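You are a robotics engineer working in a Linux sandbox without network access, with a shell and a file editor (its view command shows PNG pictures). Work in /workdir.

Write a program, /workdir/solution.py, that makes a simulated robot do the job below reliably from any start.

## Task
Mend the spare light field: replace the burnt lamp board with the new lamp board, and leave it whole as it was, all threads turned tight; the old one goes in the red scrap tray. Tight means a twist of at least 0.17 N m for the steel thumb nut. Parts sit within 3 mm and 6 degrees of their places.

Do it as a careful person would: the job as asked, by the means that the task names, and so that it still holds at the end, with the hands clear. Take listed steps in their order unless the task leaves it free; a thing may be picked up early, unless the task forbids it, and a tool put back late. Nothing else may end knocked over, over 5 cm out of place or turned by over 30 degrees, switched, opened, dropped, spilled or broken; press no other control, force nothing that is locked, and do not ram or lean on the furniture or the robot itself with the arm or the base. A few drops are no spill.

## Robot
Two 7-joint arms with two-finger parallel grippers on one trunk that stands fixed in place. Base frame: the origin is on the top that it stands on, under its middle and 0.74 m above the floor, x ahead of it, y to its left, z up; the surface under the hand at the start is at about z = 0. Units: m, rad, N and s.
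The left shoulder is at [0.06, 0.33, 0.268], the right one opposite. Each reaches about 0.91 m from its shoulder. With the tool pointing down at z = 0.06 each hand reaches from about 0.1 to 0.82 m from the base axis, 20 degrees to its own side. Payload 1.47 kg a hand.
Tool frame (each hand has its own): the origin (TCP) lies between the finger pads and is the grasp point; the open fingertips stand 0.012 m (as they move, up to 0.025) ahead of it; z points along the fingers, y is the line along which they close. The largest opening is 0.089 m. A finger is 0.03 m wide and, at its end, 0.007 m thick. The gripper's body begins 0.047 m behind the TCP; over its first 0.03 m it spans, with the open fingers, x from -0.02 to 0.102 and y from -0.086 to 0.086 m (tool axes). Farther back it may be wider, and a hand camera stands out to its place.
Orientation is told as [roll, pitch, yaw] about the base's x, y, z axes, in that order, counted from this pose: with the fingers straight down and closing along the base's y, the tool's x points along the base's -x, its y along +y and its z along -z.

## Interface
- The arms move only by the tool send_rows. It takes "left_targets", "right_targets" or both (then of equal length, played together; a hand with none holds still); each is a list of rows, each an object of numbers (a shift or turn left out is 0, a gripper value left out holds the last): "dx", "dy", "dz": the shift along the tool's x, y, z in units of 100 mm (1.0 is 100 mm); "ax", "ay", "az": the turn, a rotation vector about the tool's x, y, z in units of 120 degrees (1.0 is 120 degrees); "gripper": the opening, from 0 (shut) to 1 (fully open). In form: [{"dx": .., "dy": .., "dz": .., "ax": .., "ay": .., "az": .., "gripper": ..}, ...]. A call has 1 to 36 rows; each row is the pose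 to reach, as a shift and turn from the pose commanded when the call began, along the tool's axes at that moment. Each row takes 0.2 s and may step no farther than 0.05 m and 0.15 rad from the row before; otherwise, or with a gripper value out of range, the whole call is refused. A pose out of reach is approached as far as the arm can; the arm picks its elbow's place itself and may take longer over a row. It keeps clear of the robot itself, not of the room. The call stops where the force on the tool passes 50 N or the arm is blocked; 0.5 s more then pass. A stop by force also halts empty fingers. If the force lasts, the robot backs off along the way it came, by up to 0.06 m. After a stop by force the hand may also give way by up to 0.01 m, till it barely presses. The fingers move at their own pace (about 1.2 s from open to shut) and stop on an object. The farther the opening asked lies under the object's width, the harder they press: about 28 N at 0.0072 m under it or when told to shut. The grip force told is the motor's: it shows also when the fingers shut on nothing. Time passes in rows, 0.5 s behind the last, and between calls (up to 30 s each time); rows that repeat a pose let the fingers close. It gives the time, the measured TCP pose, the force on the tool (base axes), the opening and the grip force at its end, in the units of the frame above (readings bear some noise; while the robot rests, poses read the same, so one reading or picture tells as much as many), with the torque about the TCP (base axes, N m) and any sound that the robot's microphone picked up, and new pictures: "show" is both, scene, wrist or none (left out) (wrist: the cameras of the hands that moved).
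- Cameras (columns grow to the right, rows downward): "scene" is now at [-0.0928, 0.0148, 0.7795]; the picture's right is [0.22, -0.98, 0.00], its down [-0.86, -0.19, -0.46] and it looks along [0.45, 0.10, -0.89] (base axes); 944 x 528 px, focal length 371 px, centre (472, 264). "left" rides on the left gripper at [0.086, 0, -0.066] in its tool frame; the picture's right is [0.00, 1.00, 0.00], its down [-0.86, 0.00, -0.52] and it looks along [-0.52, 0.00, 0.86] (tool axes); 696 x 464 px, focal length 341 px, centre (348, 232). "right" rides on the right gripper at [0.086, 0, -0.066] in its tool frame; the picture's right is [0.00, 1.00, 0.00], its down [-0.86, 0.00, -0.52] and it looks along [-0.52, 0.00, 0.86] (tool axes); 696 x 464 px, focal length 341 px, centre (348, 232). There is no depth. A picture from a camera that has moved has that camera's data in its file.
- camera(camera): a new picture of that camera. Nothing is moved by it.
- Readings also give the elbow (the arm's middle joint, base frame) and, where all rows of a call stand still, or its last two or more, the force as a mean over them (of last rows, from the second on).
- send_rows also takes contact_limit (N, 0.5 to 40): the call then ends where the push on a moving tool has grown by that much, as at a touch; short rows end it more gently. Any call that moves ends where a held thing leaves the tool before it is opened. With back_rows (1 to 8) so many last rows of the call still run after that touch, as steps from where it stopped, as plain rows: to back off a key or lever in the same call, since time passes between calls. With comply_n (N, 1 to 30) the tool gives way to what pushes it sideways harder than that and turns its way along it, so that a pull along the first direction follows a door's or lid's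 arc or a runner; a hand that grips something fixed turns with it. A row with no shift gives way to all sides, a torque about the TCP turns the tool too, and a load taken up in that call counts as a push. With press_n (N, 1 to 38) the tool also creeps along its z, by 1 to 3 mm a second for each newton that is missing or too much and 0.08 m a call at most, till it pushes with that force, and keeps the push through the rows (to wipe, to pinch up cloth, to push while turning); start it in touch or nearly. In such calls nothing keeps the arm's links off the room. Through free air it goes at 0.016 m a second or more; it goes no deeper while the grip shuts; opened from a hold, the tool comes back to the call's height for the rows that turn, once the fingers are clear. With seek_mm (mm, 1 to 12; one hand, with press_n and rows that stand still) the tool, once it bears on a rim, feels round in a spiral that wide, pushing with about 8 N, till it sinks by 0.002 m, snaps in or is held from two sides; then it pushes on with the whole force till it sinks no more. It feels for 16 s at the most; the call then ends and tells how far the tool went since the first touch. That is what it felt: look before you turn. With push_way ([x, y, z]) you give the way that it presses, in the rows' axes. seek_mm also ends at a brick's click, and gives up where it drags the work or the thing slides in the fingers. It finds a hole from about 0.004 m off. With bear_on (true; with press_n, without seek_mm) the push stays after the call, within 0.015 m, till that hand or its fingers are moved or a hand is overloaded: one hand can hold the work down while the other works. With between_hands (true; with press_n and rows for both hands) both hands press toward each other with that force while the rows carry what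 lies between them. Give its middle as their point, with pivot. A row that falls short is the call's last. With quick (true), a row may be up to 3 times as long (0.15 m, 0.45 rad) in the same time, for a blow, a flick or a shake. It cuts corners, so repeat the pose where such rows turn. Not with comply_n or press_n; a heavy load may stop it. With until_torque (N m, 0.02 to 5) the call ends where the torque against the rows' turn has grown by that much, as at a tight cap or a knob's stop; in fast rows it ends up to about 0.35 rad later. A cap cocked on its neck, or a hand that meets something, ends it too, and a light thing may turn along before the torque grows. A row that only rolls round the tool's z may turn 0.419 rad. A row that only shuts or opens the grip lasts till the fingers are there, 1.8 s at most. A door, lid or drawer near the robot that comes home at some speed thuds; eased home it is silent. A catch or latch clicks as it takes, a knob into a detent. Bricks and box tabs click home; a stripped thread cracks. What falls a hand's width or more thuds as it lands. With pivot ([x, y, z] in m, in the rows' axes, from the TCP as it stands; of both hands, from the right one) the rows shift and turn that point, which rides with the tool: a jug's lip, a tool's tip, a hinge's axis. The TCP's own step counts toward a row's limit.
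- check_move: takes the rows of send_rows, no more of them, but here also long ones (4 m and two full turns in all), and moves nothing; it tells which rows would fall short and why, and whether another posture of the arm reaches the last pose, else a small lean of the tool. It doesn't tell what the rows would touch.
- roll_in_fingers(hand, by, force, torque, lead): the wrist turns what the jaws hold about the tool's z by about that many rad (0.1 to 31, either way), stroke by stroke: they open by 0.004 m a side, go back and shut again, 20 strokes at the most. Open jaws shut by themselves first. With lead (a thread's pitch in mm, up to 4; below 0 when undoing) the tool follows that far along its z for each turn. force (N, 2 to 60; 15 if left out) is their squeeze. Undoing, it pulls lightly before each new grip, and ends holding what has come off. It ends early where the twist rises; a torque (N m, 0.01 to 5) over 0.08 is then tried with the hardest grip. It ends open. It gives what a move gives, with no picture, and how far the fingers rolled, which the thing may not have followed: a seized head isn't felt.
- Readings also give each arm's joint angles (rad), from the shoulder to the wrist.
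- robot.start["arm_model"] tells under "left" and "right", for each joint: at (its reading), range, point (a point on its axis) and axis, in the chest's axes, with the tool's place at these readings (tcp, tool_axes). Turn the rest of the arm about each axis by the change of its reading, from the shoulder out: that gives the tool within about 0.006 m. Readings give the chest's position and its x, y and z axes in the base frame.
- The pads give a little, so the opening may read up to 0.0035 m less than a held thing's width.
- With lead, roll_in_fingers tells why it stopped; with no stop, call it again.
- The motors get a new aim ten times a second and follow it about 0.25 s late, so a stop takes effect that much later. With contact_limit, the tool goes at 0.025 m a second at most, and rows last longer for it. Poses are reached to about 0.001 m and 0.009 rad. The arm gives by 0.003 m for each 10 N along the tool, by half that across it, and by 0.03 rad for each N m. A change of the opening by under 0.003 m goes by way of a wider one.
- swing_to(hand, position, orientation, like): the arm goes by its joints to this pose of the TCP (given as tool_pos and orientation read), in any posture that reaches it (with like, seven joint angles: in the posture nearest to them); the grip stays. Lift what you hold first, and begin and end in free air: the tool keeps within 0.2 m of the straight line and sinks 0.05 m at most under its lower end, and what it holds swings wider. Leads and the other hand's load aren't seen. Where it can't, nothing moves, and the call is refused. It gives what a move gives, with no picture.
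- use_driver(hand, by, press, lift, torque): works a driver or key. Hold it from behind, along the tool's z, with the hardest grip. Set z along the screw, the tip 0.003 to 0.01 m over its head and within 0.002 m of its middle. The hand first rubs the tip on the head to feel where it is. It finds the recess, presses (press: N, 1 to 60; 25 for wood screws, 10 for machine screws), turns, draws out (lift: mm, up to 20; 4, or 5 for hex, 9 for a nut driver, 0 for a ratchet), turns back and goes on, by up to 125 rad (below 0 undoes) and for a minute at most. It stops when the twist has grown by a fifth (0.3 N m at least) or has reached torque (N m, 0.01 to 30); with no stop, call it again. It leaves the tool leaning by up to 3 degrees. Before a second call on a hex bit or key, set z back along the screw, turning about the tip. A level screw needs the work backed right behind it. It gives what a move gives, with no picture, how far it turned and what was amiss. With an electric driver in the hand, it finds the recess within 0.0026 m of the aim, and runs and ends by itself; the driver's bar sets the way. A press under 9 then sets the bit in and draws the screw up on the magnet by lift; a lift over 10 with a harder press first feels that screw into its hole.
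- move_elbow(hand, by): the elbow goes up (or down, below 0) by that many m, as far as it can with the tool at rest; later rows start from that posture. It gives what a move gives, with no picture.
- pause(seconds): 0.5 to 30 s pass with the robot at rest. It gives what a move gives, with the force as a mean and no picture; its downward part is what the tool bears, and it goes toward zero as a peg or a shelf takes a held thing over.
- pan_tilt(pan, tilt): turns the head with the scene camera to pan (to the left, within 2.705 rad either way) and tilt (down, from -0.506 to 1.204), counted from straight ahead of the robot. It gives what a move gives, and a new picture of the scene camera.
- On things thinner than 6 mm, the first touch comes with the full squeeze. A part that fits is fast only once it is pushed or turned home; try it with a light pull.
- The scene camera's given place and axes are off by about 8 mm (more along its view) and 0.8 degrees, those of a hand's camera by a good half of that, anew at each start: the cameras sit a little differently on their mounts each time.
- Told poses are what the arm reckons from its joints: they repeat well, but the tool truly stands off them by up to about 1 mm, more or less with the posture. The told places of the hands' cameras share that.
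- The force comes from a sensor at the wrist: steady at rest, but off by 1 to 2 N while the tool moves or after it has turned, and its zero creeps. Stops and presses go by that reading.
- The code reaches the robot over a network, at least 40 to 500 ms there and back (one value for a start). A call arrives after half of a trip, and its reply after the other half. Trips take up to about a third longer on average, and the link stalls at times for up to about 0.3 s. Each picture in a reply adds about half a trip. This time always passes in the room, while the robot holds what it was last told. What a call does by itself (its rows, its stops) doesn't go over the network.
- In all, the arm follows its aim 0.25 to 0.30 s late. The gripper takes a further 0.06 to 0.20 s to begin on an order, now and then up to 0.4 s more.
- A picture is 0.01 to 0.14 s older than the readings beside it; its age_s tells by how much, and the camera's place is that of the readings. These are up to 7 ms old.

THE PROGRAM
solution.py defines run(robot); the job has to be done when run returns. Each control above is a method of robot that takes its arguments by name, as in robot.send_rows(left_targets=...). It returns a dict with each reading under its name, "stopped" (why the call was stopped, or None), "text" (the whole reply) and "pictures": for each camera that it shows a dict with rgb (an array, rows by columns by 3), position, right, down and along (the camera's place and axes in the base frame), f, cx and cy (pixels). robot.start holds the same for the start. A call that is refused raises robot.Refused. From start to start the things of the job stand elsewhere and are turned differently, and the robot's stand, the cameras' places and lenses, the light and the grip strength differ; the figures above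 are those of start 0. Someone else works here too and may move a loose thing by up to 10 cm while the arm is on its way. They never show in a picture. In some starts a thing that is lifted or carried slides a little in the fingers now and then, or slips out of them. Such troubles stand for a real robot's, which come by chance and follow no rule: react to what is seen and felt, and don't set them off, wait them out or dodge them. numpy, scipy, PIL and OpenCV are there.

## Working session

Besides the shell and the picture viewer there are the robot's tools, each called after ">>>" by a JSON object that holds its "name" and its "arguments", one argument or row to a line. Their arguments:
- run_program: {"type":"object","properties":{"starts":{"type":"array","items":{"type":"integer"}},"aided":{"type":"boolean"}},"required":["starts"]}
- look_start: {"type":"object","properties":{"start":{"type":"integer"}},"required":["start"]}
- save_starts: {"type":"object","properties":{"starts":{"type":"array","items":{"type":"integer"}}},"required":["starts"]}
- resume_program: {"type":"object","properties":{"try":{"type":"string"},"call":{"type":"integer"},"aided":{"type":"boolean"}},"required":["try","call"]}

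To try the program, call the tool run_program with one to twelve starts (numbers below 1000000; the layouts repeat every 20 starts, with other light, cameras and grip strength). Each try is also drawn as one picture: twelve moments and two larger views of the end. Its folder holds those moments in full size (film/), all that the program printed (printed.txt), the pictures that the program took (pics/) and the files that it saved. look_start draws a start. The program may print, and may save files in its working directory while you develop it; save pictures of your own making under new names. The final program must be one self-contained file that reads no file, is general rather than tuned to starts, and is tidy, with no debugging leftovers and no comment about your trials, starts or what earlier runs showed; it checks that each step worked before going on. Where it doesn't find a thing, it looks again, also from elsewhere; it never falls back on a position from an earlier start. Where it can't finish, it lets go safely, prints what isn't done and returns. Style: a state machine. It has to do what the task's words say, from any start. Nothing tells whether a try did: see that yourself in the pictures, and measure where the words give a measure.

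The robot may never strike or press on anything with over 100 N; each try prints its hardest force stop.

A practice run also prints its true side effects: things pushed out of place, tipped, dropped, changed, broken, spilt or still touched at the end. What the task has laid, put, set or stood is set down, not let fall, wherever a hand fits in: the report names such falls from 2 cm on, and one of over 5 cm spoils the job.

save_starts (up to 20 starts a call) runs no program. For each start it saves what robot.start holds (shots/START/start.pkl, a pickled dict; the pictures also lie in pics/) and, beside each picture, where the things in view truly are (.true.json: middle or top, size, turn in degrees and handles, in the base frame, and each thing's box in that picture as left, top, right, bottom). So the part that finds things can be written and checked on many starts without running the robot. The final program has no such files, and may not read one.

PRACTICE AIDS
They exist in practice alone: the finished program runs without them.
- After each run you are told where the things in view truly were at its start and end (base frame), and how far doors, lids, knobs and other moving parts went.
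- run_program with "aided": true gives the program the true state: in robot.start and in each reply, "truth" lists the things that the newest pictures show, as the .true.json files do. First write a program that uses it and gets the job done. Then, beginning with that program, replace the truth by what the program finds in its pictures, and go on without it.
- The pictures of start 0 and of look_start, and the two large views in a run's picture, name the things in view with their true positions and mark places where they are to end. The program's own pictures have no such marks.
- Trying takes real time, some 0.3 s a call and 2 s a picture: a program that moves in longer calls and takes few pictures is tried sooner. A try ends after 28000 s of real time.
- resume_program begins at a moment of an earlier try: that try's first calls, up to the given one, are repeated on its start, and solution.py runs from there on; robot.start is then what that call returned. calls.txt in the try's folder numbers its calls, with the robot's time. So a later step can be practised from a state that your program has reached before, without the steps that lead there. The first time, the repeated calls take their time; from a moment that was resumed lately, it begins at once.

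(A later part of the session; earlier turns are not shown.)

```bash
cd /workdir && cat src/20_vision.py
```

```text
def finger_reach(opening):
    """How far the fingertips stand ahead of the TCP; the fingers swing on links."""
    return math.sqrt(0.055 ** 2 - (opening / 2 - 0.009) ** 2) - 0.030


def finger_solids(opening):
    """The fingers and their links in the tool frame."""
    y, tip = opening / 2 / MM, finger_reach(opening) / MM
    solids = []
    for s in SIDES:
        solids += [box(15, 3.5, tip - 20, tip, y=s * (y + 3.5)),
                   box(16, 6, tip - 62, tip - 20, y=s * (y + 6)),
                   Solid(rectangle(19, 9, tip - 46, y=s * (y + 14)) + rectangle(19, 22, tip - 75, y=s * (y + 24)))]
    return solids


# ---------------------------------------------------------------- pictures

KIT_BLUE = 0.06         # (blue - red) / (red + green + blue) of the kit board in white light


def camera_pose(picture):
    T = np.eye(4)
    T[:3] = np.column_stack([picture[key] for key in ("right", "down", "along", "position")])
    return T


class View:
    """One picture with its camera's pose. A hand camera sits at lens in the frame of the tool."""

    def __init__(self, picture, tool=None, lens=None, opening=None, kit_blue=KIT_BLUE):
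        self.image = cv2.GaussianBlur(picture["rgb"].astype(np.float32), (0, 0), 0.7)
        self.f, self.centre = picture["f"], np.array([picture["cx"], picture["cy"]]) - 0.5
        self.told = self.camera = camera_pose(picture) if tool is None else tool @ lens
        self.tool, self.opening, self.kit_blue = tool, opening, kit_blue
        self.clear = np.ones(self.image.shape[:2], bool)

    def mounted(self, mount, margin=4):
        """Correct the camera's pose by how it sits on its mount, and mask the fingers."""
        self.camera = self.told @ mount
        mask = np.zeros(self.image.shape[:2], np.uint8)
        for solid in finger_solids(self.opening):
            pixels = self.project(apply(self.tool, solid.corners))
            cv2.fillConvexPoly(mask, cv2.convexHull(pixels.round().astype(np.int32)), 1)
        self.clear = cv2.dilate(mask, np.ones((2 * margin + 1,) * 2, np.uint8)) == 0
        return self

    def without(self, bodies):
        """A copy in which the outlines of these (shape, pose) pairs are masked as well."""
        mask = np.zeros(self.clear.shape, np.uint8)
        for shape, T in bodies:
            shown = self.sees(apply(T, shape.points), bodies)
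            ends = shape.points[shown, None] + 2 * MM * shape.tangents[shown, None] * [[-1], [1]]
            cv2.polylines(mask, list(self.project(apply(T, ends)).round().astype(np.int32)), False, 1, 4)
        other = copy.copy(self)
        other.clear = self.clear & (mask == 0)
        return other

    def project(self, points, camera=None):
        camera = self.camera if camera is None else camera
        local = (points - camera[:3, 3]) @ camera[:3, :3]
        return local[..., :2] / np.maximum(local[..., 2:], 0.01) * self.f + self.centre

    def cells(self, pixels):
        """Rows and columns of pixels, and whether each is in the picture and not behind a finger."""
        height, width = self.clear.shape
        columns, rows = np.rint(pixels[..., 0]).astype(int), np.rint(pixels[..., 1]).astype(int)
        inside = (columns > 2) & (columns < width - 3) & (rows > 2) & (rows < height - 3)
        rows, columns = rows * inside, columns * inside
        return rows, columns, inside & self.clear[rows, columns]

    def sees(self, points, bodies):
        """Which points show, given the (shape, pose) pairs that may hide them."""
        shown = self.cells(self.project(points))[2]
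        for shape, T in bodies:
            shown &= ~shape.hides(apply(inv(T), points), apply(inv(T), self.camera[:3, 3]))
        return shown

    @cached_property
    def blueness(self):
        return (self.image[..., 2] - self.image[..., 0]) / (self.image.sum(axis=2) + 1)

    @cached_property
    def colour_masks(self):
        """One mask for each of COLOURS."""
        red, green, _ = self.image.transpose(2, 0, 1)
        light = self.image.mean(axis=2)
        light = light / np.median(light[self.clear])
        cool = self.blueness - self.kit_blue + KIT_BLUE
        warm = cool < -0.085
        masks = {"wood": warm & (green > 0.56 * red) & (light > 0.25), "red": warm & (green < 0.56 * red),
                 "yellow": warm & (green > 0.7 * red), "blue": cool > 0.035, "dark": light < 0.75,
                 "white": (np.abs(cool) < 0.03) & (light > 0.7)}
        return np.array([masks[colour] for colour in COLOURS])

    @cached_property
    def edge_distances(self):
        """For each of eight directions, every pixel's distance to the nearest edge that runs that way."""
        level = cv2.GaussianBlur(np.log(self.image + 35), (0, 0), 0.6) * 1000
        dx, dy = cv2.Sobel(level, cv2.CV_32F, 1, 0), cv2.Sobel(level, cv2.CV_32F, 0, 1)
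        channel = (dx * dx + dy * dy).argmax(axis=2)[..., None]
        dx, dy = (np.take_along_axis(d, channel, axis=2)[..., 0] for d in (dx, dy))
        edges = (cv2.Canny(dx.astype(np.int16), dy.astype(np.int16), 130, 240, L2gradient=True) > 0) & self.clear
        course = np.arctan2(dx, -dy)
        return np.array([cv2.distanceTransform(
            np.uint8(~(edges & (np.abs(wrap(course - k * math.pi / 8, math.pi)) < 0.4))), cv2.DIST_L2, 3)
            for k in range(8)]).clip(0, 1000).astype(np.float16)

    @cached_property
    def faintest(self):
        """The least contrast that counts as an edge, given the picture's grain."""
        grain = norm(np.diff(self.image, axis=1), axis=2) / (norm(self.image[:, 1:], axis=2) + 60)
        return max(0.017, 3.5 * np.median(grain))

    def oddness(self, points):
        """How much the picture at each point differs from everything a nut's width away from it."""
        level = cv2.GaussianBlur(np.log(self.image + 35), (0, 0), 2.0)
        level = 3 * level - 2 * level.mean(axis=2, keepdims=True)
        rings = np.array(circle(0.006, 0, corners=6) + circle(0.027, 0)) @ self.camera[:3, :3].T
        rows, columns, clear = self.cells(self.project(points + rings[:, None]))
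        inner, outer = np.split(level[rows, columns], [6])
        contrast = np.min([norm(inner - around, axis=2) for around in outer], axis=0)
        return np.where(clear[:6], np.minimum(contrast, 0.15), 0.03).mean(axis=0)

    def edges_near(self, pixels, normals, span):
        """Offset along each normal to the likeliest edge within span pixels; NaN where there is none."""
        steps = np.arange(-span - 1, span + 1.01, 0.5)
        line = pixels[:, None] + steps[None, :, None] * normals[:, None]
        left, middle, right = (cv2.remap(self.image, np.float32(line + side * normals[:, None, ::-1] * [1, -1]), None,
                                         cv2.INTER_CUBIC, borderMode=cv2.BORDER_REPLICATE) for side in (-1, 0, 1))
        profile = (left + middle + right) / 3
        slope = norm(profile[:, 2:] - profile[:, :-2], axis=2)
        before, here, after = slope[:, :-2], slope[:, 1:-1], slope[:, 2:]
        offsets = steps[2:-2] + 0.25 * (before - after) / np.minimum(before - 2 * here + after, -1e-6)
        contrast = here / (norm(profile[:, 2:-2], axis=2) + 60)
        aligned = norm(right - left, axis=2)[:, 2:-2] < here
        peak = (here >= before) & (here > after) & (contrast > self.faintest) & aligned
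        merit = peak * np.sqrt(np.minimum(contrast, 0.1)) * np.exp(-(steps[2:-2] / span) ** 2)
        best = merit.argmax(axis=1)
        return np.where(peak.any(axis=1), offsets[np.arange(len(best)), best], np.nan)


def match_edges(view, shape, T, others, span):
    """Pair the shape's visible edge points with edges in the picture.

    Gives those points, their pixels, the normals there and the offsets of the edges found.
    """
    points, tangents = shape.edges(apply(inv(T), view.camera[:3, 3]))
    shown = view.sees(apply(T, points), [(shape, T)] + list(others))
    points, tangents = points[shown], tangents[shown]
    pixels = view.project(apply(T, points))
    if not len(points):
        return points, pixels, pixels, np.zeros(0)
    along = view.project(apply(T, points + 0.1 * MM * tangents)) - pixels
    along /= norm(along, axis=1, keepdims=True) + 1e-12
    normals = along[:, ::-1] * [1, -1]
    return points, pixels, normals, view.edges_near(pixels, normals, span)


def uncrowded(pixels, normals):
    """Which edge points to keep: of edges that run so close that they blur, only the one listed first."""
    between = pixels[None] - pixels[:, None]
    across = np.abs((between * normals[:, None]).sum(axis=2))
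    beside = (across > 0.4) & (across < 3) & (norm(between, axis=2) < 9) & (np.abs(normals @ normals.T) > 0.985)
    return ~np.tril(beside).any(axis=1)


def robust_solve(errors, x, spread, scale):
    """Parameters x that make the pixel errors small, outliers aside; spread is their prior about zero."""
    for _ in range(3):
        e = errors(x)
        J = np.column_stack([(errors(x + step) - e) / 1e-6 for step in np.eye(len(x)) * 1e-6])
        weight = np.maximum(1 - (e / scale) ** 2, 0) ** 2
        x = x - np.linalg.solve(J.T * weight @ J + np.diag(spread ** -2.0), J.T @ (weight * e) + x / spread ** 2)
    return x


def edge_targets(view, shape, T, others, span):
    """Points of the shape, and the lines in the picture on which they should lie."""
    points, pixels, normals, offsets = match_edges(view, shape, T, others, span)
    keep = np.isfinite(offsets)
    if span < 3:
        keep &= uncrowded(pixels, normals)
    return points[keep], normals[keep], ((pixels * normals).sum(axis=1) + offsets)[keep]


def fit(shape, T, views, spread, others=(), pivot=ORIGIN, spans=(5, 3, 2, 2)):
    """Settle a pose on the edges in the views.

    spread tells how far it may be off along and about the axes of the pivot, a pose in the part's own frame.
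    """
    before, after = T @ pivot, inv(pivot)
    x = np.zeros(6)
    for span in spans:
        targets = [edge_targets(view, shape, before @ from_vector(x) @ after, others, span) for view in views]

        def errors(v):
            moved = before @ from_vector(v) @ after
            return np.concatenate([(view.project(apply(moved, points)) * normals).sum(axis=1) - lines
                                   for view, (points, normals, lines) in zip(views, targets)])

        x = robust_solve(errors, x, np.asarray(spread, float), 1.2 * span if span > 2 else 1.5)
    return before @ from_vector(x) @ after


def fit_mount(shape, T, views, mount, others, spans=(7, 5, 3, 2, 2, 2)):
    """Refine how the camera sits on its mount together with the pose of a part that lies flat."""
    spread = np.array([0.01, 0.01, 1e-5, 1e-3, 1e-3, 0.1] + [0.006] * 3 + [0.012] * 3)
    x = np.r_[np.zeros(6), to_vector(mount)]
    for span in spans:
        targets = [edge_targets(view.mounted(from_vector(x[6:])), shape, T @ from_vector(x[:6]), others, span)
                   for view in views]

        def errors(v):
            moved, seat = T @ from_vector(v[:6]), from_vector(v[6:])
            return np.concatenate([(view.project(apply(moved, points), view.told @ seat) * normals).sum(axis=1) - lines
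                                   for view, (points, normals, lines) in zip(views, targets)])

        x = robust_solve(errors, x, spread, 1.2 * span if span > 2 else 1.5)
    return T @ from_vector(x[:6]), from_vector(x[6:])


def agreement(shape, T, views, others=()):
    """From 0 to 1, how well the edges and colours in the views bear out that the part lies at T.

    Edges must be found in both directions of a picture, so that a long straight line passes for nothing.
    """
    found, expected, colours = 0, 0, []
    for view in views:
        _, pixels, normals, offsets = match_edges(view, shape, T, others, 2)
        keep = uncrowded(pixels, normals)
        normals, hits = normals[keep], np.exp(-(np.nan_to_num(offsets[keep], nan=9) / 1.2) ** 2)
        shares = np.linalg.eigvals(np.linalg.solve(normals.T @ normals + 0.2 * np.eye(2), normals.T * hits @ normals))
        found, expected = found + len(hits) * np.abs(shares).min(), expected + len(hits)
        spots = apply(T, shape.spots)
        rows, columns, _ = view.cells(view.project(spots))
        colours.append(view.colour_masks[shape.colours, rows, columns][view.sees(spots, [(shape, T)] + list(others))])
    colours = np.concatenate(colours)
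    return found / max(expected, 0.25 * len(shape.points)) * (0.5 + 0.5 * (colours.sum() + 1) / (len(colours) + 1))


# ---------------------------------------------------------------- searching for a part

FLAT = (0.01, 0.01, 0.0004, 0.002, 0.002, 0.2)      # freedom of a part that lies on a known level
FREE = (0.01, 0.01, 0.01, 0.2, 0.2, 0.2)
RANDOM = np.random.default_rng(0)


def likeness(shape, poses, views, slack=None):
    """A quick score for many poses at once: by colours and, given a slack in m, also by edges."""
    total = 0
    for view in views:
        local = (inv(view.camera) @ poses).astype(np.float32)
        turn, at = local[:, :3, :3].transpose(0, 2, 1), local[:, None, :3, 3]
        bearing = ((turn @ -local[:, :3, 3:])[..., 0] @ BEARINGS.T.astype(np.float32)).argmax(axis=1)

        def pixels_of(points):
            seen = points.astype(np.float32) @ turn + at
            return seen[..., :2] / np.maximum(seen[..., 2:], 0.01) * view.f + view.centre.astype(np.float32)

        def share(values, clear, shown):
            return ((np.where(clear, values, 0.4) * shown).sum(axis=1) + 0.4) / (shown.sum(axis=1) + 1)

        rows, columns, clear = view.cells(pixels_of(shape.spots))
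        total = total + 0.4 * share(view.colour_masks[shape.colours, rows, columns], clear, shape.spots_shown[bearing])
        if slack:
            pixels = pixels_of(shape.points[shape.few])
            along = pixels_of(shape.points[shape.few] + MM * shape.tangents[shape.few]) - pixels
            course = np.rint(np.arctan2(along[..., 1], along[..., 0]) * 8 / math.pi).astype(int) % 8
            rows, columns, clear = view.cells(pixels)
            miss = view.edge_distances[course, rows, columns] / (1 + slack * view.f / np.maximum(at[..., 2], 0.05))
            total = total + share(np.maximum(1 - miss, 0), clear, shape.points_shown[bearing])
    return total / len(views)


def likeliest(shape, poses, views, count, slack=None):
    """The best of the poses, in order."""
    scores = np.concatenate([likeness(shape, poses[i:i + 1500], views, slack) for i in range(0, len(poses), 1500)])
    return poses[np.argsort(-scores, kind="stable")[:count]]


def distinct(poses, cell):
    """The first pose in each cell of position and heading."""
    heading = np.arctan2(poses[:, 1, 0], poses[:, 0, 0]) % math.pi
    keys = np.c_[poses[:, :2, 3] / cell, heading / 0.5, poses[:, 2, 2] + 0.5]
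    return poses[np.sort(np.unique(np.floor(keys), axis=0, return_index=True)[1])]


def jitters(spread, count, pivot):
    """Random small changes of pose about the pivot; the first is no change."""
    steps = RANDOM.normal(size=(count, 6)) * spread
    steps[0] = 0
    poses = np.tile(np.eye(4), (count, 1, 1))
    poses[:, :3, :3], poses[:, :3, 3] = Rotation.from_rotvec(steps[:, 3:]).as_matrix(), steps[:, :3]
    return pivot @ poses @ inv(pivot)


def climb(shape, poses, views, spread, pivot=ORIGIN):
    """Improve each pose by ever smaller random steps, dropping the poorer ones on the way."""
    for scale in (1, 0.8, 0.6, 0.45, 0.35, 0.25, 0.18, 0.12):
        count = max(30, 1500 // len(poses))
        trials = poses[:, None] @ jitters(np.array(spread) * scale, count, pivot)
        scores = likeness(shape, trials.reshape(-1, 4, 4), views, MM + 2 * spread[0] * scale).reshape(-1, count)
        poses = trials[np.arange(len(poses)), scores.argmax(axis=1)][np.argsort(-scores.max(axis=1))]
        poses = poses[:max(8, int(0.7 * len(poses)))]
    return poses


def best_first(fits):
    return sorted(fits, key=lambda found: -found[1])


def ranked_fits(shape, poses, views, spread, others, pivot=ORIGIN):
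    """Fit each pose; gives (pose, agreement) pairs, the best first."""
    fitted = [fit(shape, from_vector(to_vector(T)), views, spread, others, pivot) for T in poses]
    return best_first((T, agreement(shape, T, views, others)) for T in fitted)


def refine(shape, T, views, spread, others=(), pivot=ORIGIN):
    """The pose within about the spread of T that agrees best with the views, and its agreement."""
    poses = likeliest(shape, T @ jitters(spread, 4000, pivot), views, 24, spread[0])
    poses = climb(shape, poses, views, np.array(spread) / 3, pivot)
    return max(ranked_fits(shape, [T, *poses[:3]], views, spread, others, pivot),
               key=lambda found: found[1] - 0.005 * norm(to_vector(inv(T @ pivot) @ found[0] @ pivot) / spread) ** 2)


def calibrate(shape, T, views, others):
    """From views around a part that lies flat near T: its pose, and how the camera sits on its mount."""
    mount = ORIGIN
    for _ in range(2):
        seen = [refine(shape, T, [view.mounted(mount)], (0.005,) * 3 + (0.015, 0.015, 0.03))[0] for view in views]
        slopes = np.vstack([np.c_[np.eye(3)[:, :2], -view.camera[:3, :3]] for view in views])
        x = np.linalg.lstsq(slopes, np.concatenate([S[:3, 3] - T[:3, 3] for S in seen]), rcond=None)[0]
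        T, mount = fit_mount(shape, shifted(T, (x[0], x[1], 0)), views, mount @ pose(x[2:]), others)
    return T, mount


class Relief:
    """Height of the table and the given bodies, widened by a margin, on a grid around the robot."""
    CELL, HALF = 0.002, 450

    def __init__(self, bodies, margin=0.0):
        self.grid = np.zeros((2 * self.HALF,) * 2, np.float32)
        for shape, T in bodies:
            for solid in shape.solids:
                index = self.index(apply(T, solid.corners))
                columns, rows = np.mgrid[tuple(map(slice, index.min(axis=0), index.max(axis=0) + 1))].reshape(2, -1)
                sky = np.c_[(np.c_[columns, rows] - self.HALF) * self.CELL, np.ones(len(rows))]
                enter, leave = solid.crossing(apply(inv(T), sky), -T[2:3, :3], shrink=-0.1 * MM)
                self.grid[rows, columns] = np.maximum(self.grid[rows, columns], np.where(enter < leave, 1 - enter, 0))
        self.grid = cv2.dilate(self.grid, np.ones((1 + 2 * round(margin / self.CELL),) * 2, np.uint8))

    def index(self, points):
        return (np.rint(points[..., :2] / self.CELL) + self.HALF).clip(0, 2 * self.HALF - 1).astype(np.int32)

    def under(self, points):
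        index = self.index(points)
        return self.grid[index[..., 1], index[..., 0]]


def area(centre, half):
    """Places 4 mm apart within centre +- half."""
    return np.array(list(product(*(np.arange(c - h, c + h, 0.004) for c, h in zip(centre, half)))))


def nut_haunts(views, places, bodies):
    """Groups of the places where a nut may lie: the most conspicuous open spots, and those on or beside a part."""
    crowded = Relief(bodies, margin=0.016).under(places) > KIT_TOP + MM
    middles = np.c_[places, Relief(bodies).under(places) + 0.01]
    oddness = np.mean([view.oddness(middles) for view in views], axis=0) * ~crowded
    groups = [places[crowded]] if crowded.any() else []
    for _ in range(3):
        distance = norm(places - places[oddness.argmax()], axis=1)
        groups.append(places[distance < 0.01])
        oddness[distance < 0.025] = 0
    return groups


def strewn(shape, places, roll, relief, count):
    """Random poses at the places that rest on the relief, rolled about x; half of them lean."""
    lean = RANDOM.normal(size=(count, 3)) * [0.35, 0.35, 0] * (RANDOM.random((count, 1)) < 0.5) * (relief is not None)
    angles = np.c_[np.full(count, roll), RANDOM.uniform(-math.pi, math.pi, count)]
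    poses = np.tile(np.eye(4, dtype=np.float32), (count, 1, 1))
    poses[:, :3, :3] = Rotation.from_rotvec(lean).as_matrix() @ Rotation.from_euler("xz", angles).as_matrix()
    poses[:, :2, 3] = RANDOM.choice(places, count) + RANDOM.uniform(-2 * MM, 2 * MM, (count, 2))
    poses[:, :2, 3] -= poses[:, :2, 2] * shape.height / 2
    if relief is not None:
        feet = np.vstack([shape.points[shape.few[:24]], shape.corners[shape.corners[:, 2] == 0][::2]])
        feet = feet.astype(np.float32) @ poses[:, :3, :3].transpose(0, 2, 1) + poses[:, None, :3, 3]
        poses[:, 2, 3] = (relief.under(feet) - feet[..., 2]).max(axis=1)
    return poses


def clearance(shape, T, bodies):
    """The least distance between a part and the bodies."""
    return min([np.inf] + [min(other.distance(apply(T, shape.surface), P).min(),
                               shape.distance(apply(P, other.surface), T).min()) for other, P in bodies])


def rests(shape, T, bodies, slack):
    """Whether a part can lie so: touching the table or a body, sunk into neither, and not where its like is."""
    points = apply(T, shape.surface)
    sunk = min([shape.lowest(T)] + [other.distance(points, P).min() for other, P in bodies]) < -slack
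    afloat = min(shape.lowest(T), clearance(shape, T, bodies)) > slack
    likes = [other.middle(P) for other, P in bodies if np.allclose(other.half, shape.half)]
    return not sunk and not afloat and all(norm(like - shape.middle(T)) > 0.012 for like in likes)


def search(shape, views, places, bodies=(), roll=0.0, level=None):
    """Look for a part at the places, flat at a given level or else resting on the bodies.

    Gives (pose, agreement) pairs, the best first.
    """
    count = int(np.clip(32 * len(places), 5e5 * shape.half[1], 160000 if len(shape.spots) else 60000))
    relief = Relief(bodies) if level is None else None
    poses = np.vstack([strewn(shape, places, roll, relief, 5000) for _ in range(0, count, 5000)])
    step, turn = 0.001 + 0.07 * min(shape.half[0], 0.05), min(0.25, 0.005 / shape.half[0])
    spread = (step, step, step, turn, turn, turn)
    if level is not None:
        poses[:, 2, 3], spread = level, (step, step, 0, 0, 0, turn)
    if len(shape.spots):
        poses = likeliest(shape, poses, views, 16000)
    poses = likeliest(shape, poses, views, 4000, 2.5 * step)
    poses = distinct(climb(shape, distinct(poses, 3 * step)[:160], views, spread), step).astype(float)
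    if level is not None:
        return ranked_fits(shape, poses[:4], views, FLAT, bodies)
    fits = ranked_fits(shape, poses[:8], views, FREE, bodies)
    return [(T, score) for T, score in fits if rests(shape, T, bodies, 5 * MM)]
```

```bash
cd /workdir && cat src/30_hand.py
```

```text
# ---------------------------------------------------------------- the working hand

FULL_OPENING = 0.089
NUT_WIDTH, NUT_OPENING = 0.024, 0.036
NUT_FLAT = math.pi / 6                      # turn from one flat of a nut to the next
STROKE = 10 * NUT_FLAT                      # how far the wrist turns a nut with one grip
THREAD_LEAD = MM / (2 * math.pi)            # rise of a nut for each rad
WORK_YAW = math.pi / 2


def lean_and_yaw(T):
    """A tool's orientation as a turn about the vertical and then a lean, given as a rotation vector."""
    axis = np.cross(-UP, T[:3, 2])
    lean = axis / max(norm(axis), 1e-9) * math.atan2(norm(axis), -T[2, 2])
    return lean, yaw_of(cv2.Rodrigues(-lean)[0] @ T[:3, :3] @ TOOL_DOWN)


@lru_cache(maxsize=None)
def hand_points(opening):
    """Points on the fingers, the gripper, its camera and the wrist, in the tool frame."""
    y, tip = opening / 2 / MM, finger_reach(opening) / MM
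    fingers = [rectangle(15, half, tip - back, y=s * (y + half))
               for s in SIDES for back, half in ((0, 3.5), (5, 3.5), (10, 7), (20, 7), (32, 7))]
    body = [rectangle(20, y + 25, tip - 46), rectangle(20, 55 + 0.7 * y, -50)]
    body += [rectangle(45, 25, z, x=65) for z in (-47, -95)] + [circle(58, z) for z in (-110, -170, -230, -290)]
    return np.vstack([along_outlines(fingers, 3)[0], along_outlines(body, 10)[0]])


def row(change, opening=None):
    """One row of send_rows from a change of pose in the tool frame."""
    values = to_vector(change) / np.repeat([0.1, 2 * math.pi / 3], 3)
    entries = dict(zip(("dx", "dy", "dz", "ax", "ay", "az"), values.tolist()))
    return entries if opening is None else dict(entries, gripper=opening / FULL_OPENING)


class Hand:
    """The left hand: its latest readings, its moves and its camera. tool is where it is, aim where it was sent."""

    def __init__(self, robot):
        self.robot = robot
        self.shoulder = robot.start["arm_model"]["left"]["point"][0]
        self.mount, self.kit_blue = ORIGIN, KIT_BLUE
        self.held_width = None
        self.note(robot.start)
        self.aim = self.tool
        self.lens = inv(self.tool) @ camera_pose(robot.start["pictures"]["left"])

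    def note(self, reply):
        roll, pitch, yaw = reply["left_orientation"]
        self.tool = tool_pose(reply["left_tool_pos"], yaw, roll, pitch)
        self.joints = reply["left_joint angles"]
        wound = self.middle_yaw(self.tool) + self.joints[6]
        self.yaw = wound + wrap(lean_and_yaw(self.tool)[1] - wound)
        self.width = reply["left_grip_width"]
        self.twist = reply["left_torque"][2]
        self.pictures = reply.get("pictures")
        self.out_of_reach = []

    def middle_yaw(self, T):
        """The tool's yaw near T with the wrist in the middle of its range."""
        return math.pi + math.atan2(T[1, 3] - self.shoulder[1], T[0, 3] - self.shoulder[0])

    def is_at(self, T, distance, angle):
        error = to_vector(inv(self.tool) @ T)
        return norm(error[:3]) < distance and norm(error[3:]) < angle

    def is_contorted(self):
        """Whether the arm, which picks its elbow's place itself, has wound its upper arm far round."""
        return abs(self.joints[2]) > 1.3

    def send(self, steps, **options):
        """Play (tool pose, opening) pairs as rows; gives the reason why they were stopped, if they were."""
        reply = self.robot.send_rows(left_targets=[row(inv(self.aim) @ T, opening) for T, opening in steps], **options)
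        self.note(reply)
        self.aim = steps[-1][0] if not reply["stopped"] and self.is_at(steps[-1][0], 0.004, 0.03) else self.tool
        if self.held_width and ("left the tool" in str(reply["stopped"]) or self.width < 0.4 * self.held_width):
            self.held_width = None
            raise Mishap("the part slipped out of the fingers")
        return reply["stopped"]

    def way(self, T, stride, turn=0.13):
        """Tool poses on the straight way to T, turning the way round that the wrist allows."""
        (lean, yaw), (lean_now, yaw_now), middle = lean_and_yaw(T), lean_and_yaw(self.aim), self.middle_yaw(T)
        start = np.r_[self.aim[:3, 3], lean_now, self.yaw + wrap(yaw_now - self.yaw)]
        change = np.r_[T[:3, 3], lean, middle + wrap(yaw - middle)] - start
        if abs(wrap(change[6])) < 0.2:
            change[6] = wrap(change[6])
        count = max(1, math.ceil(norm(change[:3]) / stride), math.ceil(norm(change[3:]) / turn))
        states = start + np.outer(np.arange(1, count + 1) / count, change)
        return [from_vector(state[:6]) @ tool_pose((0, 0, 0), state[6]) for state in states]

    def follow(self, T, stride, opening=None, **options):
        poses = self.way(T, stride)
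        for first in range(0, len(poses), 36):
            stopped = self.send([(P, opening) for P in poses[first:first + 36]], **options)
            if self.aim is self.tool:
                return stopped
        return None

    def reaches(self, T):
        """Whether the arm can get to T from above."""
        if any(np.allclose(T, P, atol=0.025) for P in self.out_of_reach):
            return False
        rows = [row(inv(self.aim) @ P) for P in self.way(raised(T, 0.03), 0.1, 0.5) + [T]]
        if "fall short" in self.robot.check_move(left_targets=rows)["text"]:
            self.out_of_reach.append(T)
            return False
        return True

    def move(self, T, opening=None, **options):
        """Go straight to T through free air, as far as the arm can."""
        stopped = self.follow(T, 0.025 if self.held_width else 0.04, opening, **options)
        if stopped:
            raise Mishap(f"a move was {stopped}")

    def settle(self, T, run_up=6 * MM):
        """Come down to T as exactly as the arm can, in three stages that each take out what the last one missed."""
        for height in (run_up, run_up / 2, 0):
            self.move(raised(T, height))
            if not self.is_at(raised(T, height), 3 * MM, 0.03):
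                raise Mishap("the arm fell short of a pose")
            self.aim = self.aim @ from_vector(0.6 * to_vector(inv(self.aim) @ self.tool))

    def feel(self, T, stride=2 * MM, limit=3.0):
        """Go slowly toward T; tells whether something stopped the hand on the way."""
        return self.follow(T, stride, contact_limit=limit) is not None

    def straighten(self, T):
        """Swing to T with the elbow up."""
        yaw, roll, pitch = tool_angles(T).tolist()
        middle = self.middle_yaw(T)
        self.note(self.robot.swing_to(hand="left", position=T[:3, 3].tolist(), orientation=[roll, pitch, yaw],
                                      like=[math.pi - middle, -0.4, 0.0, 2.2, 0.0, 1.3, yaw - middle]))
        self.aim = self.tool

    def open(self, opening):
        self.held_width = None
        for _ in range(3):
            self.send([(self.aim, opening)] * 2)
            if self.width > opening - 3 * MM:
                return

    def close(self, width):
        """Shut the fingers on something that should be about this wide."""
        self.send([(self.aim, 0)] * 2)
        if abs(self.width - width) > 3.5 * MM:
            raise Mishap("the fingers did not close on the part")
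        self.held_width = self.width

    def stroke(self, start, turn, heights, hold=False, **options):
        """Grip a nut with the tool at start, and turn it about the vertical, following the thread.

        The TCP stays between the two heights. Unless told to hold, the fingers then open and turn back.
        Tells whether the stroke was cut short.
        """
        def at(yaw, turned):
            return at_height(start @ pose(yaw=-yaw), np.clip(start[2, 3] + THREAD_LEAD * turned, *heights))

        steps = [(at(yaw, yaw), 0) for yaw in np.linspace(0, turn, 14)]
        if not hold:
            steps += [(at(yaw, turn), NUT_OPENING) for yaw in np.linspace(turn, 0, 14)]
        return self.send(steps, **options) is not None or self.aim is self.tool

    def sighting(self, point, distance, yaw, pitch):
        """The tool pose from which the camera sees a point at this distance, clear of the fingers."""
        T = tool_pose((0, 0, 0), yaw, pitch=pitch)
        return shifted(T, point - apply(T @ self.lens, np.array([0, -0.2, 1]) * distance))

    def look(self):
        self.send([(self.aim, None)], show="wrist")
        return View(self.pictures["left"], self.tool, self.lens, self.width, self.kit_blue).mounted(self.mount)
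```

```bash
cd /workdir && cat src/40_bench.py
```

```text
# ---------------------------------------------------------------- parts and ways to hold them

Grip = namedtuple("Grip", "tool width opening cost")        # tool is a pose in the part's frame
PITCHES = (-0.53, 1.05)     # how far the tool can lean close to the bench, toward its camera and away from it


def grips_at(point, depth, width, openings, yaws=(0,), roll=0.0, pitches=(0, -0.3, 0.3), cost=0.0):
    """Ways to hold a point of a part with the fingertips up to depth beyond it; lengths in mm."""
    return [Grip(tool_pose(np.array(point) * MM, yaw, roll, pitch)
                 @ pose((aside * MM, 0, (depth - back) * MM - finger_reach(width * MM)), flip),
                 width * MM, opening * MM,
                 cost + 0.5 * (pitch != 0) + 0.1 * back + 0.05 * abs(aside) + 0.05 * (openings[0] - opening))
            for yaw, pitch, opening, back, aside, flip
            in product(yaws, pitches, openings, (0, 2, 4, 6), (0, -4, 4, -7, 7, -10, 10), (0, math.pi))]


def pitch_for(in_hand, tilt):
    """The tool's pitch that comes nearest to giving a held nut this tilt, and by how much it misses."""
    middle = np.mean(PITCHES)
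    wanted = middle + wrap(tilt - math.atan2(-in_hand[0, 2], -in_hand[2, 2]) - middle)
    pitch = np.clip(wanted, *PITCHES)
    return pitch, abs(wanted - pitch)


def resting_tilt(in_hand):
    """How to set down a held nut: upright if the hand can lean that far, else on its side or upside down."""
    return min((0, math.pi / 2, -math.pi / 2, math.pi), key=lambda tilt: abs(tilt) + 5 * pitch_for(in_hand, tilt)[1])


def for_righting(grip):
    """A nut's grip with the cost added of how far from upright, and how high, it would have to let the nut go."""
    tilt = resting_tilt(inv(grip.tool))
    pitch, miss = pitch_for(inv(grip.tool), tilt)
    T = tool_pose((0, 0, 0), pitch=pitch)
    fall = max(0, NUT.lowest(T @ inv(grip.tool)) - apply(T, hand_points(grip.width))[:, 2].min())
    return grip._replace(cost=grip.cost + 4 * abs(tilt) + 8 * miss + 0.15 * fall / MM)


NUT_GRIPS = [for_righting(grip) for grip in
             grips_at((0, 0, 9), 6, 24, (36, 29), yaws=np.arange(6) * NUT_FLAT, pitches=(0, math.pi))
             + grips_at((0, 0, 9), 5, 24, (36, 29), pitches=np.arange(1, 24) * math.pi / 12)]
FRAME_GRIPS = [grip for x, y, _ in patch((34,), (48.45,), 0)
               for grip in grips_at((x, y, 14.3), 5, 7, (20,), roll=-math.copysign(0.17, y))]
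PANE_GRIPS = [grip for s in SIDES for grip in grips_at((0, 63 * s, 10), 5.5, 6, (19,))]
BOARD_GRIPS = grips_at((0, 0, 12), 6.5, 14, (28,)) + grips_at((0, 0, 12), 6.5, 22, (34,), (math.pi / 2,), cost=0.6)


@dataclass(eq=False)
class Part:
    """A thing on the bench."""
    name: str
    shape: Shape
    grips: list = None
    seat: np.ndarray = None         # its place in the housing's frame
    level: float = None             # the height at which it lies, if it is never lifted
    pose: np.ndarray = None         # None while it is not known
    last_seen: np.ndarray = None    # where its middle was when it went missing
    tumbled: bool = False           # whether it may lie another way up

    def lay(self, T):
        """Note where it lies. A nut has no heading, so it gets one that keeps its y axis level."""
        if self.shape is NUT:
            heading, tilt = math.atan2(T[1, 2], T[0, 2]), tilt_of(T)
            if math.sin(tilt) < 0.12:
                heading, tilt = WORK_YAW, math.pi * round(tilt / math.pi)
            self.pose = pose(NUT.middle(T), heading, pitch=tilt) @ pose(-UP * NUT.height / 2)
        else:
            T = T if self.level is None else at_height(levelled(T), self.level)
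            self.pose = facing(levelled(T) if tilt_of(T) < 0.015 else T, pose(yaw=WORK_YAW))

    def lose(self, T):
        """Note that it went missing from T."""
        self.last_seen, self.pose, self.tumbled = self.shape.middle(T), None, True

    def is_at(self, T, aside, above):
        """Whether no corner is farther than that from where it would be at T."""
        P = self.pose @ pose(yaw=yaw_of(inv(self.pose) @ T)) if self.shape is NUT else facing(self.pose, T)
        errors = apply(P, self.shape.corners) - apply(T, self.shape.corners)
        return norm(errors[:, :2], axis=1).max() < aside and np.abs(errors[:, 2]).max() < above


# ---------------------------------------------------------------- finding and handling parts

SEEN = 0.36             # agreement from which a part counts as seen
HEADROOM = 0.015        # between the hand or its load and what they pass over
PADS = pose((0, 0, 0.019))                                      # where the fingers hold a part, in the tool frame
IN_HAND = np.array([0.003, 0.0005, 0.005, 0.04, 0.1, 0.012])    # how it may shift and turn there
OVERTURNED = pose((0, 0, 0.018), roll=math.pi)                  # a nut the other way up, its head in the same place


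def along_sight(shape, T, view, gripped):
    """A small held part's pose, moved a little along the line of sight to where the pads took it.

    One picture tells the direction of a small thing far better than its distance.
    """
    sight, across = shape.middle(T) - view.camera[:3, 3], view.tool[:3, 0]
    off = (shape.middle(gripped) - shape.middle(T)) @ across
    return shifted(T, sight * off / (sight @ across)) if shape.half[0] < 0.05 and abs(off) < 2.2 * MM else T


def clear_places(part, kit, taken):
    """Where on the kit board to lay a part, best first: near to where it is, with room for the fingers around it.

    Where room is scarce, a large part may lie crosswise or stand out over the board's edge.
    """
    boxes = [apply(inv(kit) @ T, shape.corners)[:, :2] for shape, T in taken]
    margin, wanted = (0.02, 0.03) if part.shape is NUT else (0.0, 0.02)
    places = []
    for yaw, half in ((0.0, part.shape.half), (math.pi / 2, part.shape.half[::-1])):
        within = KIT.half - half - margin
        spots = area((0, 0), within + half * (0.55, 0.2))
        room = np.min([(np.maximum(corners.min(axis=0) - spots, spots - corners.max(axis=0)) - half).max(axis=1)
                       for corners in boxes], axis=0)
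        way = norm(spots - apply(inv(kit), part.pose[:3, 3])[:2], axis=1)
        cost = way - 30 * np.minimum(room, wanted) + 8 * np.maximum(np.abs(spots) - within, 0).sum(axis=1) + 0.3 * yaw
        places.append(np.c_[cost, spots, np.full(len(spots), yaw)][room > 4 * MM])
    places = np.vstack(places)
    return (kit @ pose((u, v, KIT_TOP), yaw) for _, u, v, yaw in places[np.argsort(places[:, 0])[:2000]])


class Bench:
    """What is known about the things on the bench, and the skills that act on them."""

    def __init__(self, hand):
        self.hand = hand
        self.kit = Part("kit board", KIT, level=0.0)
        self.leaflet = Part("leaflet", LEAFLET, level=0.0)
        self.tray = Part("scrap tray", TRAY, level=KIT_TOP)
        self.housing = Part("housing", HOUSING, level=KIT_TOP)
        self.burnt = Part("burnt lamp board", BURNT_BOARD, BOARD_GRIPS, pose((0, 0, 0.008)))
        self.new = Part("new lamp board", NEW_BOARD, BOARD_GRIPS, pose((0, 0, 0.008)))
        self.pane = Part("pane", PANE, PANE_GRIPS, pose((0, 0, 0.032)))
        self.frame = Part("frame", FRAME, FRAME_GRIPS, pose((0, 0, 0.035)))
        self.nuts = [Part("thumb nut", NUT, NUT_GRIPS, pose((0.068 * s, 0, 0.041))) for s in SIDES]
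        self.parts = [self.kit, self.tray, self.housing, self.burnt, self.new, self.pane, self.frame, *self.nuts,
                      self.leaflet]
        self.sightings = deque(maxlen=2)        # the parts found last, with the views that showed them
        self.load = self.in_hand = self.as_gripped = None
        self.opening = FULL_OPENING
        self.failed_grips = []

    def bodies(self, *but):
        return [(part.shape, part.pose) for part in self.parts
                if part.pose is not None and part not in (self.load, *but)]

    def seat(self, part):
        return self.housing.pose @ part.seat

    def seated(self, part, above=1.8 * MM):
        return part.seat is not None and part.pose is not None and part.is_at(self.seat(part), 2.7 * MM, above)

    def on_field(self, part):
        """Whether the part is in its place on the light field, though a nut need not be screwed down."""
        return self.seated(part, above=0.009)

    def lies_free(self, part):
        """Whether the part lies right way up on the kit board or the table, and touches no other."""
        return (tilt_of(part.pose) < 0.25 and part.pose[2, 3] < KIT_TOP + 2.5 * MM
                and clearance(part.shape, part.pose, self.bodies(part, self.kit)) > MM)

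    # -- moving about

    def has_room(self, T, opening, *but):
        """Whether the hand at T touches nothing."""
        points = apply(T, hand_points(opening))
        return np.min([points[:, 2]] + [shape.distance(points, P) for shape, P in self.bodies(*but)]) > 0.3 * MM

    def safe_height(self, poses, opening):
        """The height of the TCP at which the hand and its load pass over everything, in all these poses."""
        points = hand_points(opening)
        if self.load:
            points = np.vstack([points, apply(self.in_hand, self.load.shape.surface)])
        relief = Relief(self.bodies(), margin=0.012)
        swept = np.vstack([apply(at_height(P, 0), points) for P in poses])
        return HEADROOM + (relief.under(swept) - swept[:, 2]).max()

    def withdraw(self):
        """Bring the empty hand high over the kit board, and the arm into its upright posture."""
        hand, home = self.hand, tool_pose(self.kit.pose[:3, 3] + UP * 0.27, WORK_YAW)
        hand.move(at_height(hand.aim, max(hand.aim[2, 3], 0.15)))
        hand.move(home)
        hand.straighten(home)

    def travel(self, T, opening=None):
        """Take the hand and its load to T, over the top of what lies on the way."""
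        hand = self.hand
        if hand.is_contorted() and not self.load:
            self.withdraw()
        height = self.safe_height([hand.tool] + hand.way(T, 0.01, 0.08), max(hand.width, opening or 0))
        if hand.tool[2, 3] < height - 4 * MM:
            hand.move(at_height(hand.aim, height))
        if T[2, 3] < height - 4 * MM:
            hand.move(at_height(T, height), opening)
            hand.move(T, contact_limit=8.0)
        else:
            hand.move(T, opening)

    # -- looking

    def view_from(self, point, distance, yaw, pitch):
        T = self.hand.sighting(point, distance, yaw, pitch)
        self.travel(at_height(T, max(T[2, 3], self.safe_height([T], FULL_OPENING))), FULL_OPENING)
        return self.hand.look()

    def recent_views(self, part):
        return dict(self.sightings).get(part, [])

    def views_of(self, point, distance, pitches=(0.34, -0.12)):
        return [self.view_from(point, distance, WORK_YAW, pitch) for pitch in pitches]

    def overview(self, yaw=0.0):
        """Views from high above that take in the kit board and the table around it."""
        places = (0.18, 0.04, -0.08) if yaw == 0 else (0.22, 0.0, -0.18)
        return [self.view_from(apply(self.kit.pose, (u, 0, 0)), 0.38, yaw, 0.34) for u in places]

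    def outlooks(self, part):
        """Views in which to look for a missing part, with the places to search in them."""
        if part.last_seen is not None:
            yield self.views_of(part.last_seen * (1, 1, 0), 0.28), area(part.last_seen, (0.12, 0.12))
        for yaw in (0.0, WORK_YAW):
            yield self.overview(yaw), self.surroundings()

    def surroundings(self):
        return area(apply(self.kit.pose, (0, 0.045, 0)), (0.22, 0.4))

    def confirm(self, part, guess):
        """Look closely at a guessed pose from several sides; if the part is there, note its exact pose."""
        shape, others = part.shape, self.bodies(part)
        middle, distance = shape.middle(guess), 0.15 + 0.55 * shape.half[0]
        spread = (0.004, 0.004, 0.003, 0.06, 0.06, 0.06) if part.level is None else (0.004, 0.004, 1e-4, MM, MM, 0.05)
        part.pose = guess
        views, fits = self.views_of(middle, distance), []
        if shape is NUT and part.tumbled:
            views += self.views_of(middle, distance, pitches=(-0.4, 0.85))
            fits = [found for roll in shape.rolls
                    for found in search(shape, views, area(middle, (0.008, 0.008)), others, roll)[:1]]
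            fits += [refine(shape, T @ OVERTURNED, views, spread, others) for T, _ in fits]
        for T, score in best_first(fits + [refine(shape, guess, views, spread, others)]):
            if score > SEEN and rests(shape, T, others, 3 * MM):
                part.lay(T)
                part.tumbled = tilt_of(T) > 0.25
                self.sightings.append((part, views))
                return True
        part.pose = None
        return False

    def spot(self, part, views, places):
        """Search the views for a part, on its seat too, and confirm the likeliest poses; tells whether one held."""
        shape, bodies = part.shape, self.bodies(part)
        found = []
        if part.seat is not None:
            found = [refine(shape, raised(self.seat(part), 3 * MM), views, (MM, MM, 0.004, 0.05, 0.05, 0.02), bodies)]
        groups = nut_haunts(views, places, bodies) if shape is NUT else [places]
        views = [view.without(bodies) for view in views]
        for group, roll in product(groups, shape.rolls):
            found += search(shape, views, group, bodies, roll, part.level)
        guesses = []
        for T, score in best_first(found):
            if score > 0.6 * SEEN and all(norm(shape.middle(T) - shape.middle(P)) > 0.012 for P in guesses):
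                guesses.append(T)
        return any(self.confirm(part, guess) for guess in guesses[:3])

    def locate(self, part):
        """Find a part: where it was left, else near there, else anywhere on and around the kit board."""
        before = part.pose
        if before is not None:
            if self.confirm(part, before):
                return
            part.lose(before)
        if not any(self.spot(part, *outlook) for outlook in self.outlooks(part)):
            raise Mishap(f"the {part.name} is nowhere to be seen")

    def review(self):
        """Find the loose parts again, since someone may have moved them."""
        for part in self.parts:
            if part.grips and not self.on_field(part):
                self.locate(part)

    def locate_field(self):
        """Find the light field by its topmost layer and its studs; all that is mounted on it goes along."""
        mounted = [part for part in self.parts if self.on_field(part)]
        top = next((cover for cover in (self.frame, self.pane) if cover in mounted), self.housing)
        before = top.pose
        in_place = self.confirm(top, before)
        if not in_place:
            top.pose = before
            T, score = search(top.shape, self.overview(), area(before[:2, 3], (0.12, 0.12)), level=before[2, 3])[0]
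            if score > SEEN:
                top.lay(T)
            elif top is not self.housing:
                top.lose(before)
                raise Mishap(f"the {top.name} has left the light field")
        self.housing.lay(top.pose)
        for part in mounted:
            if part is not top:
                part.lay(at_height(self.seat(part), part.pose[2, 3]))
        if not in_place:
            raise Mishap("the light field is no longer where it was")
        if top is not self.housing and not all(nut in mounted for nut in self.nuts):
            T = fit(HOUSING, self.housing.pose, self.recent_views(top), (MM / 2, MM / 2, 1e-5, 1e-4, 1e-4, 0.005),
                    self.bodies(self.housing), spans=(4, 2, 2))
            if self.housing.is_at(T, 1.8 * MM, MM):
                self.housing.lay(T)

    def look_in_hand(self):
        """Measure how the load sits in the fingers; it may have slid and turned in the plane of the pads."""
        view, shape = self.hand.look(), self.load.shape
        slid = to_vector(inv(PADS) @ self.in_hand @ inv(self.as_gripped) @ PADS) * (1, 0, 1, 0, 1, 0)
        guess = PADS @ from_vector(slid) @ inv(PADS) @ self.as_gripped
        for spread in (IN_HAND, IN_HAND * (1.5, 2, 1.5, 4, 4, 2)):
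            T, score = refine(shape, view.tool @ guess, [view], spread, self.bodies(), inv(guess) @ PADS)
            if score > 1.3 * SEEN:
                break
        if score < 0.8 * SEEN:
            raise Mishap(f"the {self.load.name} cannot be made out in the hand")
        self.load.pose = along_sight(shape, T, view, view.tool @ self.as_gripped)
        self.in_hand = inv(view.tool) @ self.load.pose

    # -- picking and placing

    def choose_grip(self, part):
        """The handiest grip for which the hand has room and which the arm reaches."""
        def awkwardness(grip):
            T = part.pose @ grip.tool
            lean, yaw = lean_and_yaw(T)
            failures = sum(gap(T, P) < 0.02 and np.allclose(T, P, atol=0.2) for P in self.failed_grips)
            reach = 0.1 * abs(wrap(yaw - WORK_YAW)) - 2 * T[0, 3] + 0.1 * T[1, 3]
            return grip.cost + 2 * lean @ lean + reach + 0.3 * failures ** 3

        for grip in sorted((grip for grip in part.grips if (part.pose @ grip.tool)[2, 2] < -0.45), key=awkwardness):
            T = part.pose @ grip.tool
            if self.has_room(T, grip.opening) and self.has_room(T, grip.width, part) and self.hand.reaches(T):
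                return grip
        raise Mishap(f"there is no way to grip the {part.name}")

    def reach_for(self, part, grip):
        """Put the open fingers around a located part, with a last look on the way."""
        hand, others = self.hand, self.bodies(part)
        self.opening = grip.opening
        self.travel(part.pose @ grip.tool @ pose(-UP * 0.028), grip.opening)
        view = hand.look()
        T = fit(part.shape, part.pose, self.recent_views(part) + [view], (MM, MM, MM, 0.02, 0.02, 0.02), others)
        if agreement(part.shape, T, [view], others) < 0.7 * SEEN:
            raise Mishap(f"the {part.name} is no longer where it was")
        part.lay(T)
        goal = facing(part.pose, T) @ grip.tool
        hand.settle(goal @ pose(-UP * 0.016))
        hand.feel(goal, 3 * MM, 4.0)
        if not hand.is_at(goal, 2.5 * MM, 0.05):
            raise Mishap(f"the fingers did not get around the {part.name}")

    def take_up(self, part, by):
        """Lift the gripped part gently until it is free."""
        self.load = part
        self.in_hand = self.as_gripped = inv(self.hand.tool) @ part.pose
        top = raised(self.hand.aim, by)
        if all(self.hand.feel(top, limit=limit) for limit in (4.0, 4.0, 6.0)):
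            self.let_go()
            raise Mishap(f"the {part.name} does not come free")
        self.look_in_hand()

    def pick(self, part):
        """Take a located part into the hand."""
        grip = self.choose_grip(part)
        self.failed_grips.append(part.pose @ grip.tool)
        self.reach_for(part, grip)
        self.hand.close(grip.width)
        self.failed_grips.clear()
        self.take_up(part, 0.028)

    def tool_for(self, goal):
        """The handiest tool pose that puts the load at the goal, or at its like."""
        if self.load.shape is NUT:
            T = tool_pose((0, 0, 0), WORK_YAW, pitch=pitch_for(self.in_hand, math.atan2(goal[1, 2], goal[2, 2]))[0])
            return shifted(T, NUT.middle(goal) - NUT.middle(T @ self.in_hand))
        return min((goal @ pose(yaw=yaw) @ inv(self.in_hand) for yaw in (0, math.pi)),
                   key=lambda T: abs(wrap(lean_and_yaw(T)[1] - WORK_YAW)))

    def lower(self, goal, entry=0.0):
        """Lower the load to the goal from the height at which it enters its place; gives how far short it stays."""
        hand, shape = self.hand, self.load.shape
        self.travel(self.tool_for(raised(goal, entry + HEADROOM)))
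        self.look_in_hand()
        if entry:
            hand.settle(self.tool_for(raised(goal, entry + 3 * MM)))
        end = self.tool_for(raised(goal, -2 * MM))
        if hand.feel(end) and hand.tool[2, 3] > end[2, 3] + 4.5 * MM:
            hand.feel(end, limit=6.0)
        self.look_in_hand()
        return shape.highest(self.load.pose) - shape.highest(goal)

    def let_go(self):
        """Open the fingers and draw them back."""
        part, self.load = self.load, None
        self.hand.open(self.opening)
        if part:
            part.lay(self.hand.tool @ self.in_hand)
        self.hand.move(self.hand.aim @ pose(-UP * 0.025))

    def set_down_at(self, place):
        """The pose in which the hand can set its load down at a place on the kit board."""
        if self.load.shape is not NUT:
            return place
        T = self.tool_for(pose(place[:3, 3], WORK_YAW, pitch=resting_tilt(self.in_hand)))
        lowest = min(NUT.lowest(T @ self.in_hand), apply(T, hand_points(NUT_WIDTH))[:, 2].min())
        return raised(T @ self.in_hand, KIT_TOP - lowest)

    def free_spot(self, blocked=()):
        """A pose for the load that is clear, and leaves room for the hand and for the covers still to come off."""
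        part = self.load
        taken = self.bodies(self.kit) + [(part.shape, T) for T in blocked]
        for cover in (self.frame, self.pane):
            if part.shape is NUT and self.on_field(cover):
                taken.append((cover.shape, next(clear_places(cover, self.kit.pose, taken), cover.pose)))
        for spot in map(self.set_down_at, clear_places(part, self.kit.pose, taken)):
            T = self.tool_for(spot)
            if self.has_room(T, self.opening + 2 * MM, self.kit) and self.hand.reaches(T):
                return spot
        raise Mishap(f"there is no free spot for the {part.name}")

    def put_aside(self):
        """Set the load down on a free spot of the kit board, or on another one if something is in the way there."""
        blocked = []
        while True:
            spot = self.free_spot(blocked)
            if self.lower(spot) < 2.7 * MM or len(blocked) == 2:
                break
            blocked.append(spot)
            self.hand.move(raised(self.hand.aim, 0.035))
        self.let_go()

    def lay_free(self, part):
        """See to it that a located part lies right way up and by itself. A nut is righted a quarter turn at a time."""
        for _ in range(4):
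            if not self.lies_free(part):
                self.pick(part)
                self.put_aside()
                self.locate(part)
        if not self.lies_free(part):
            raise Mishap(f"the {part.name} does not lie flat")
```

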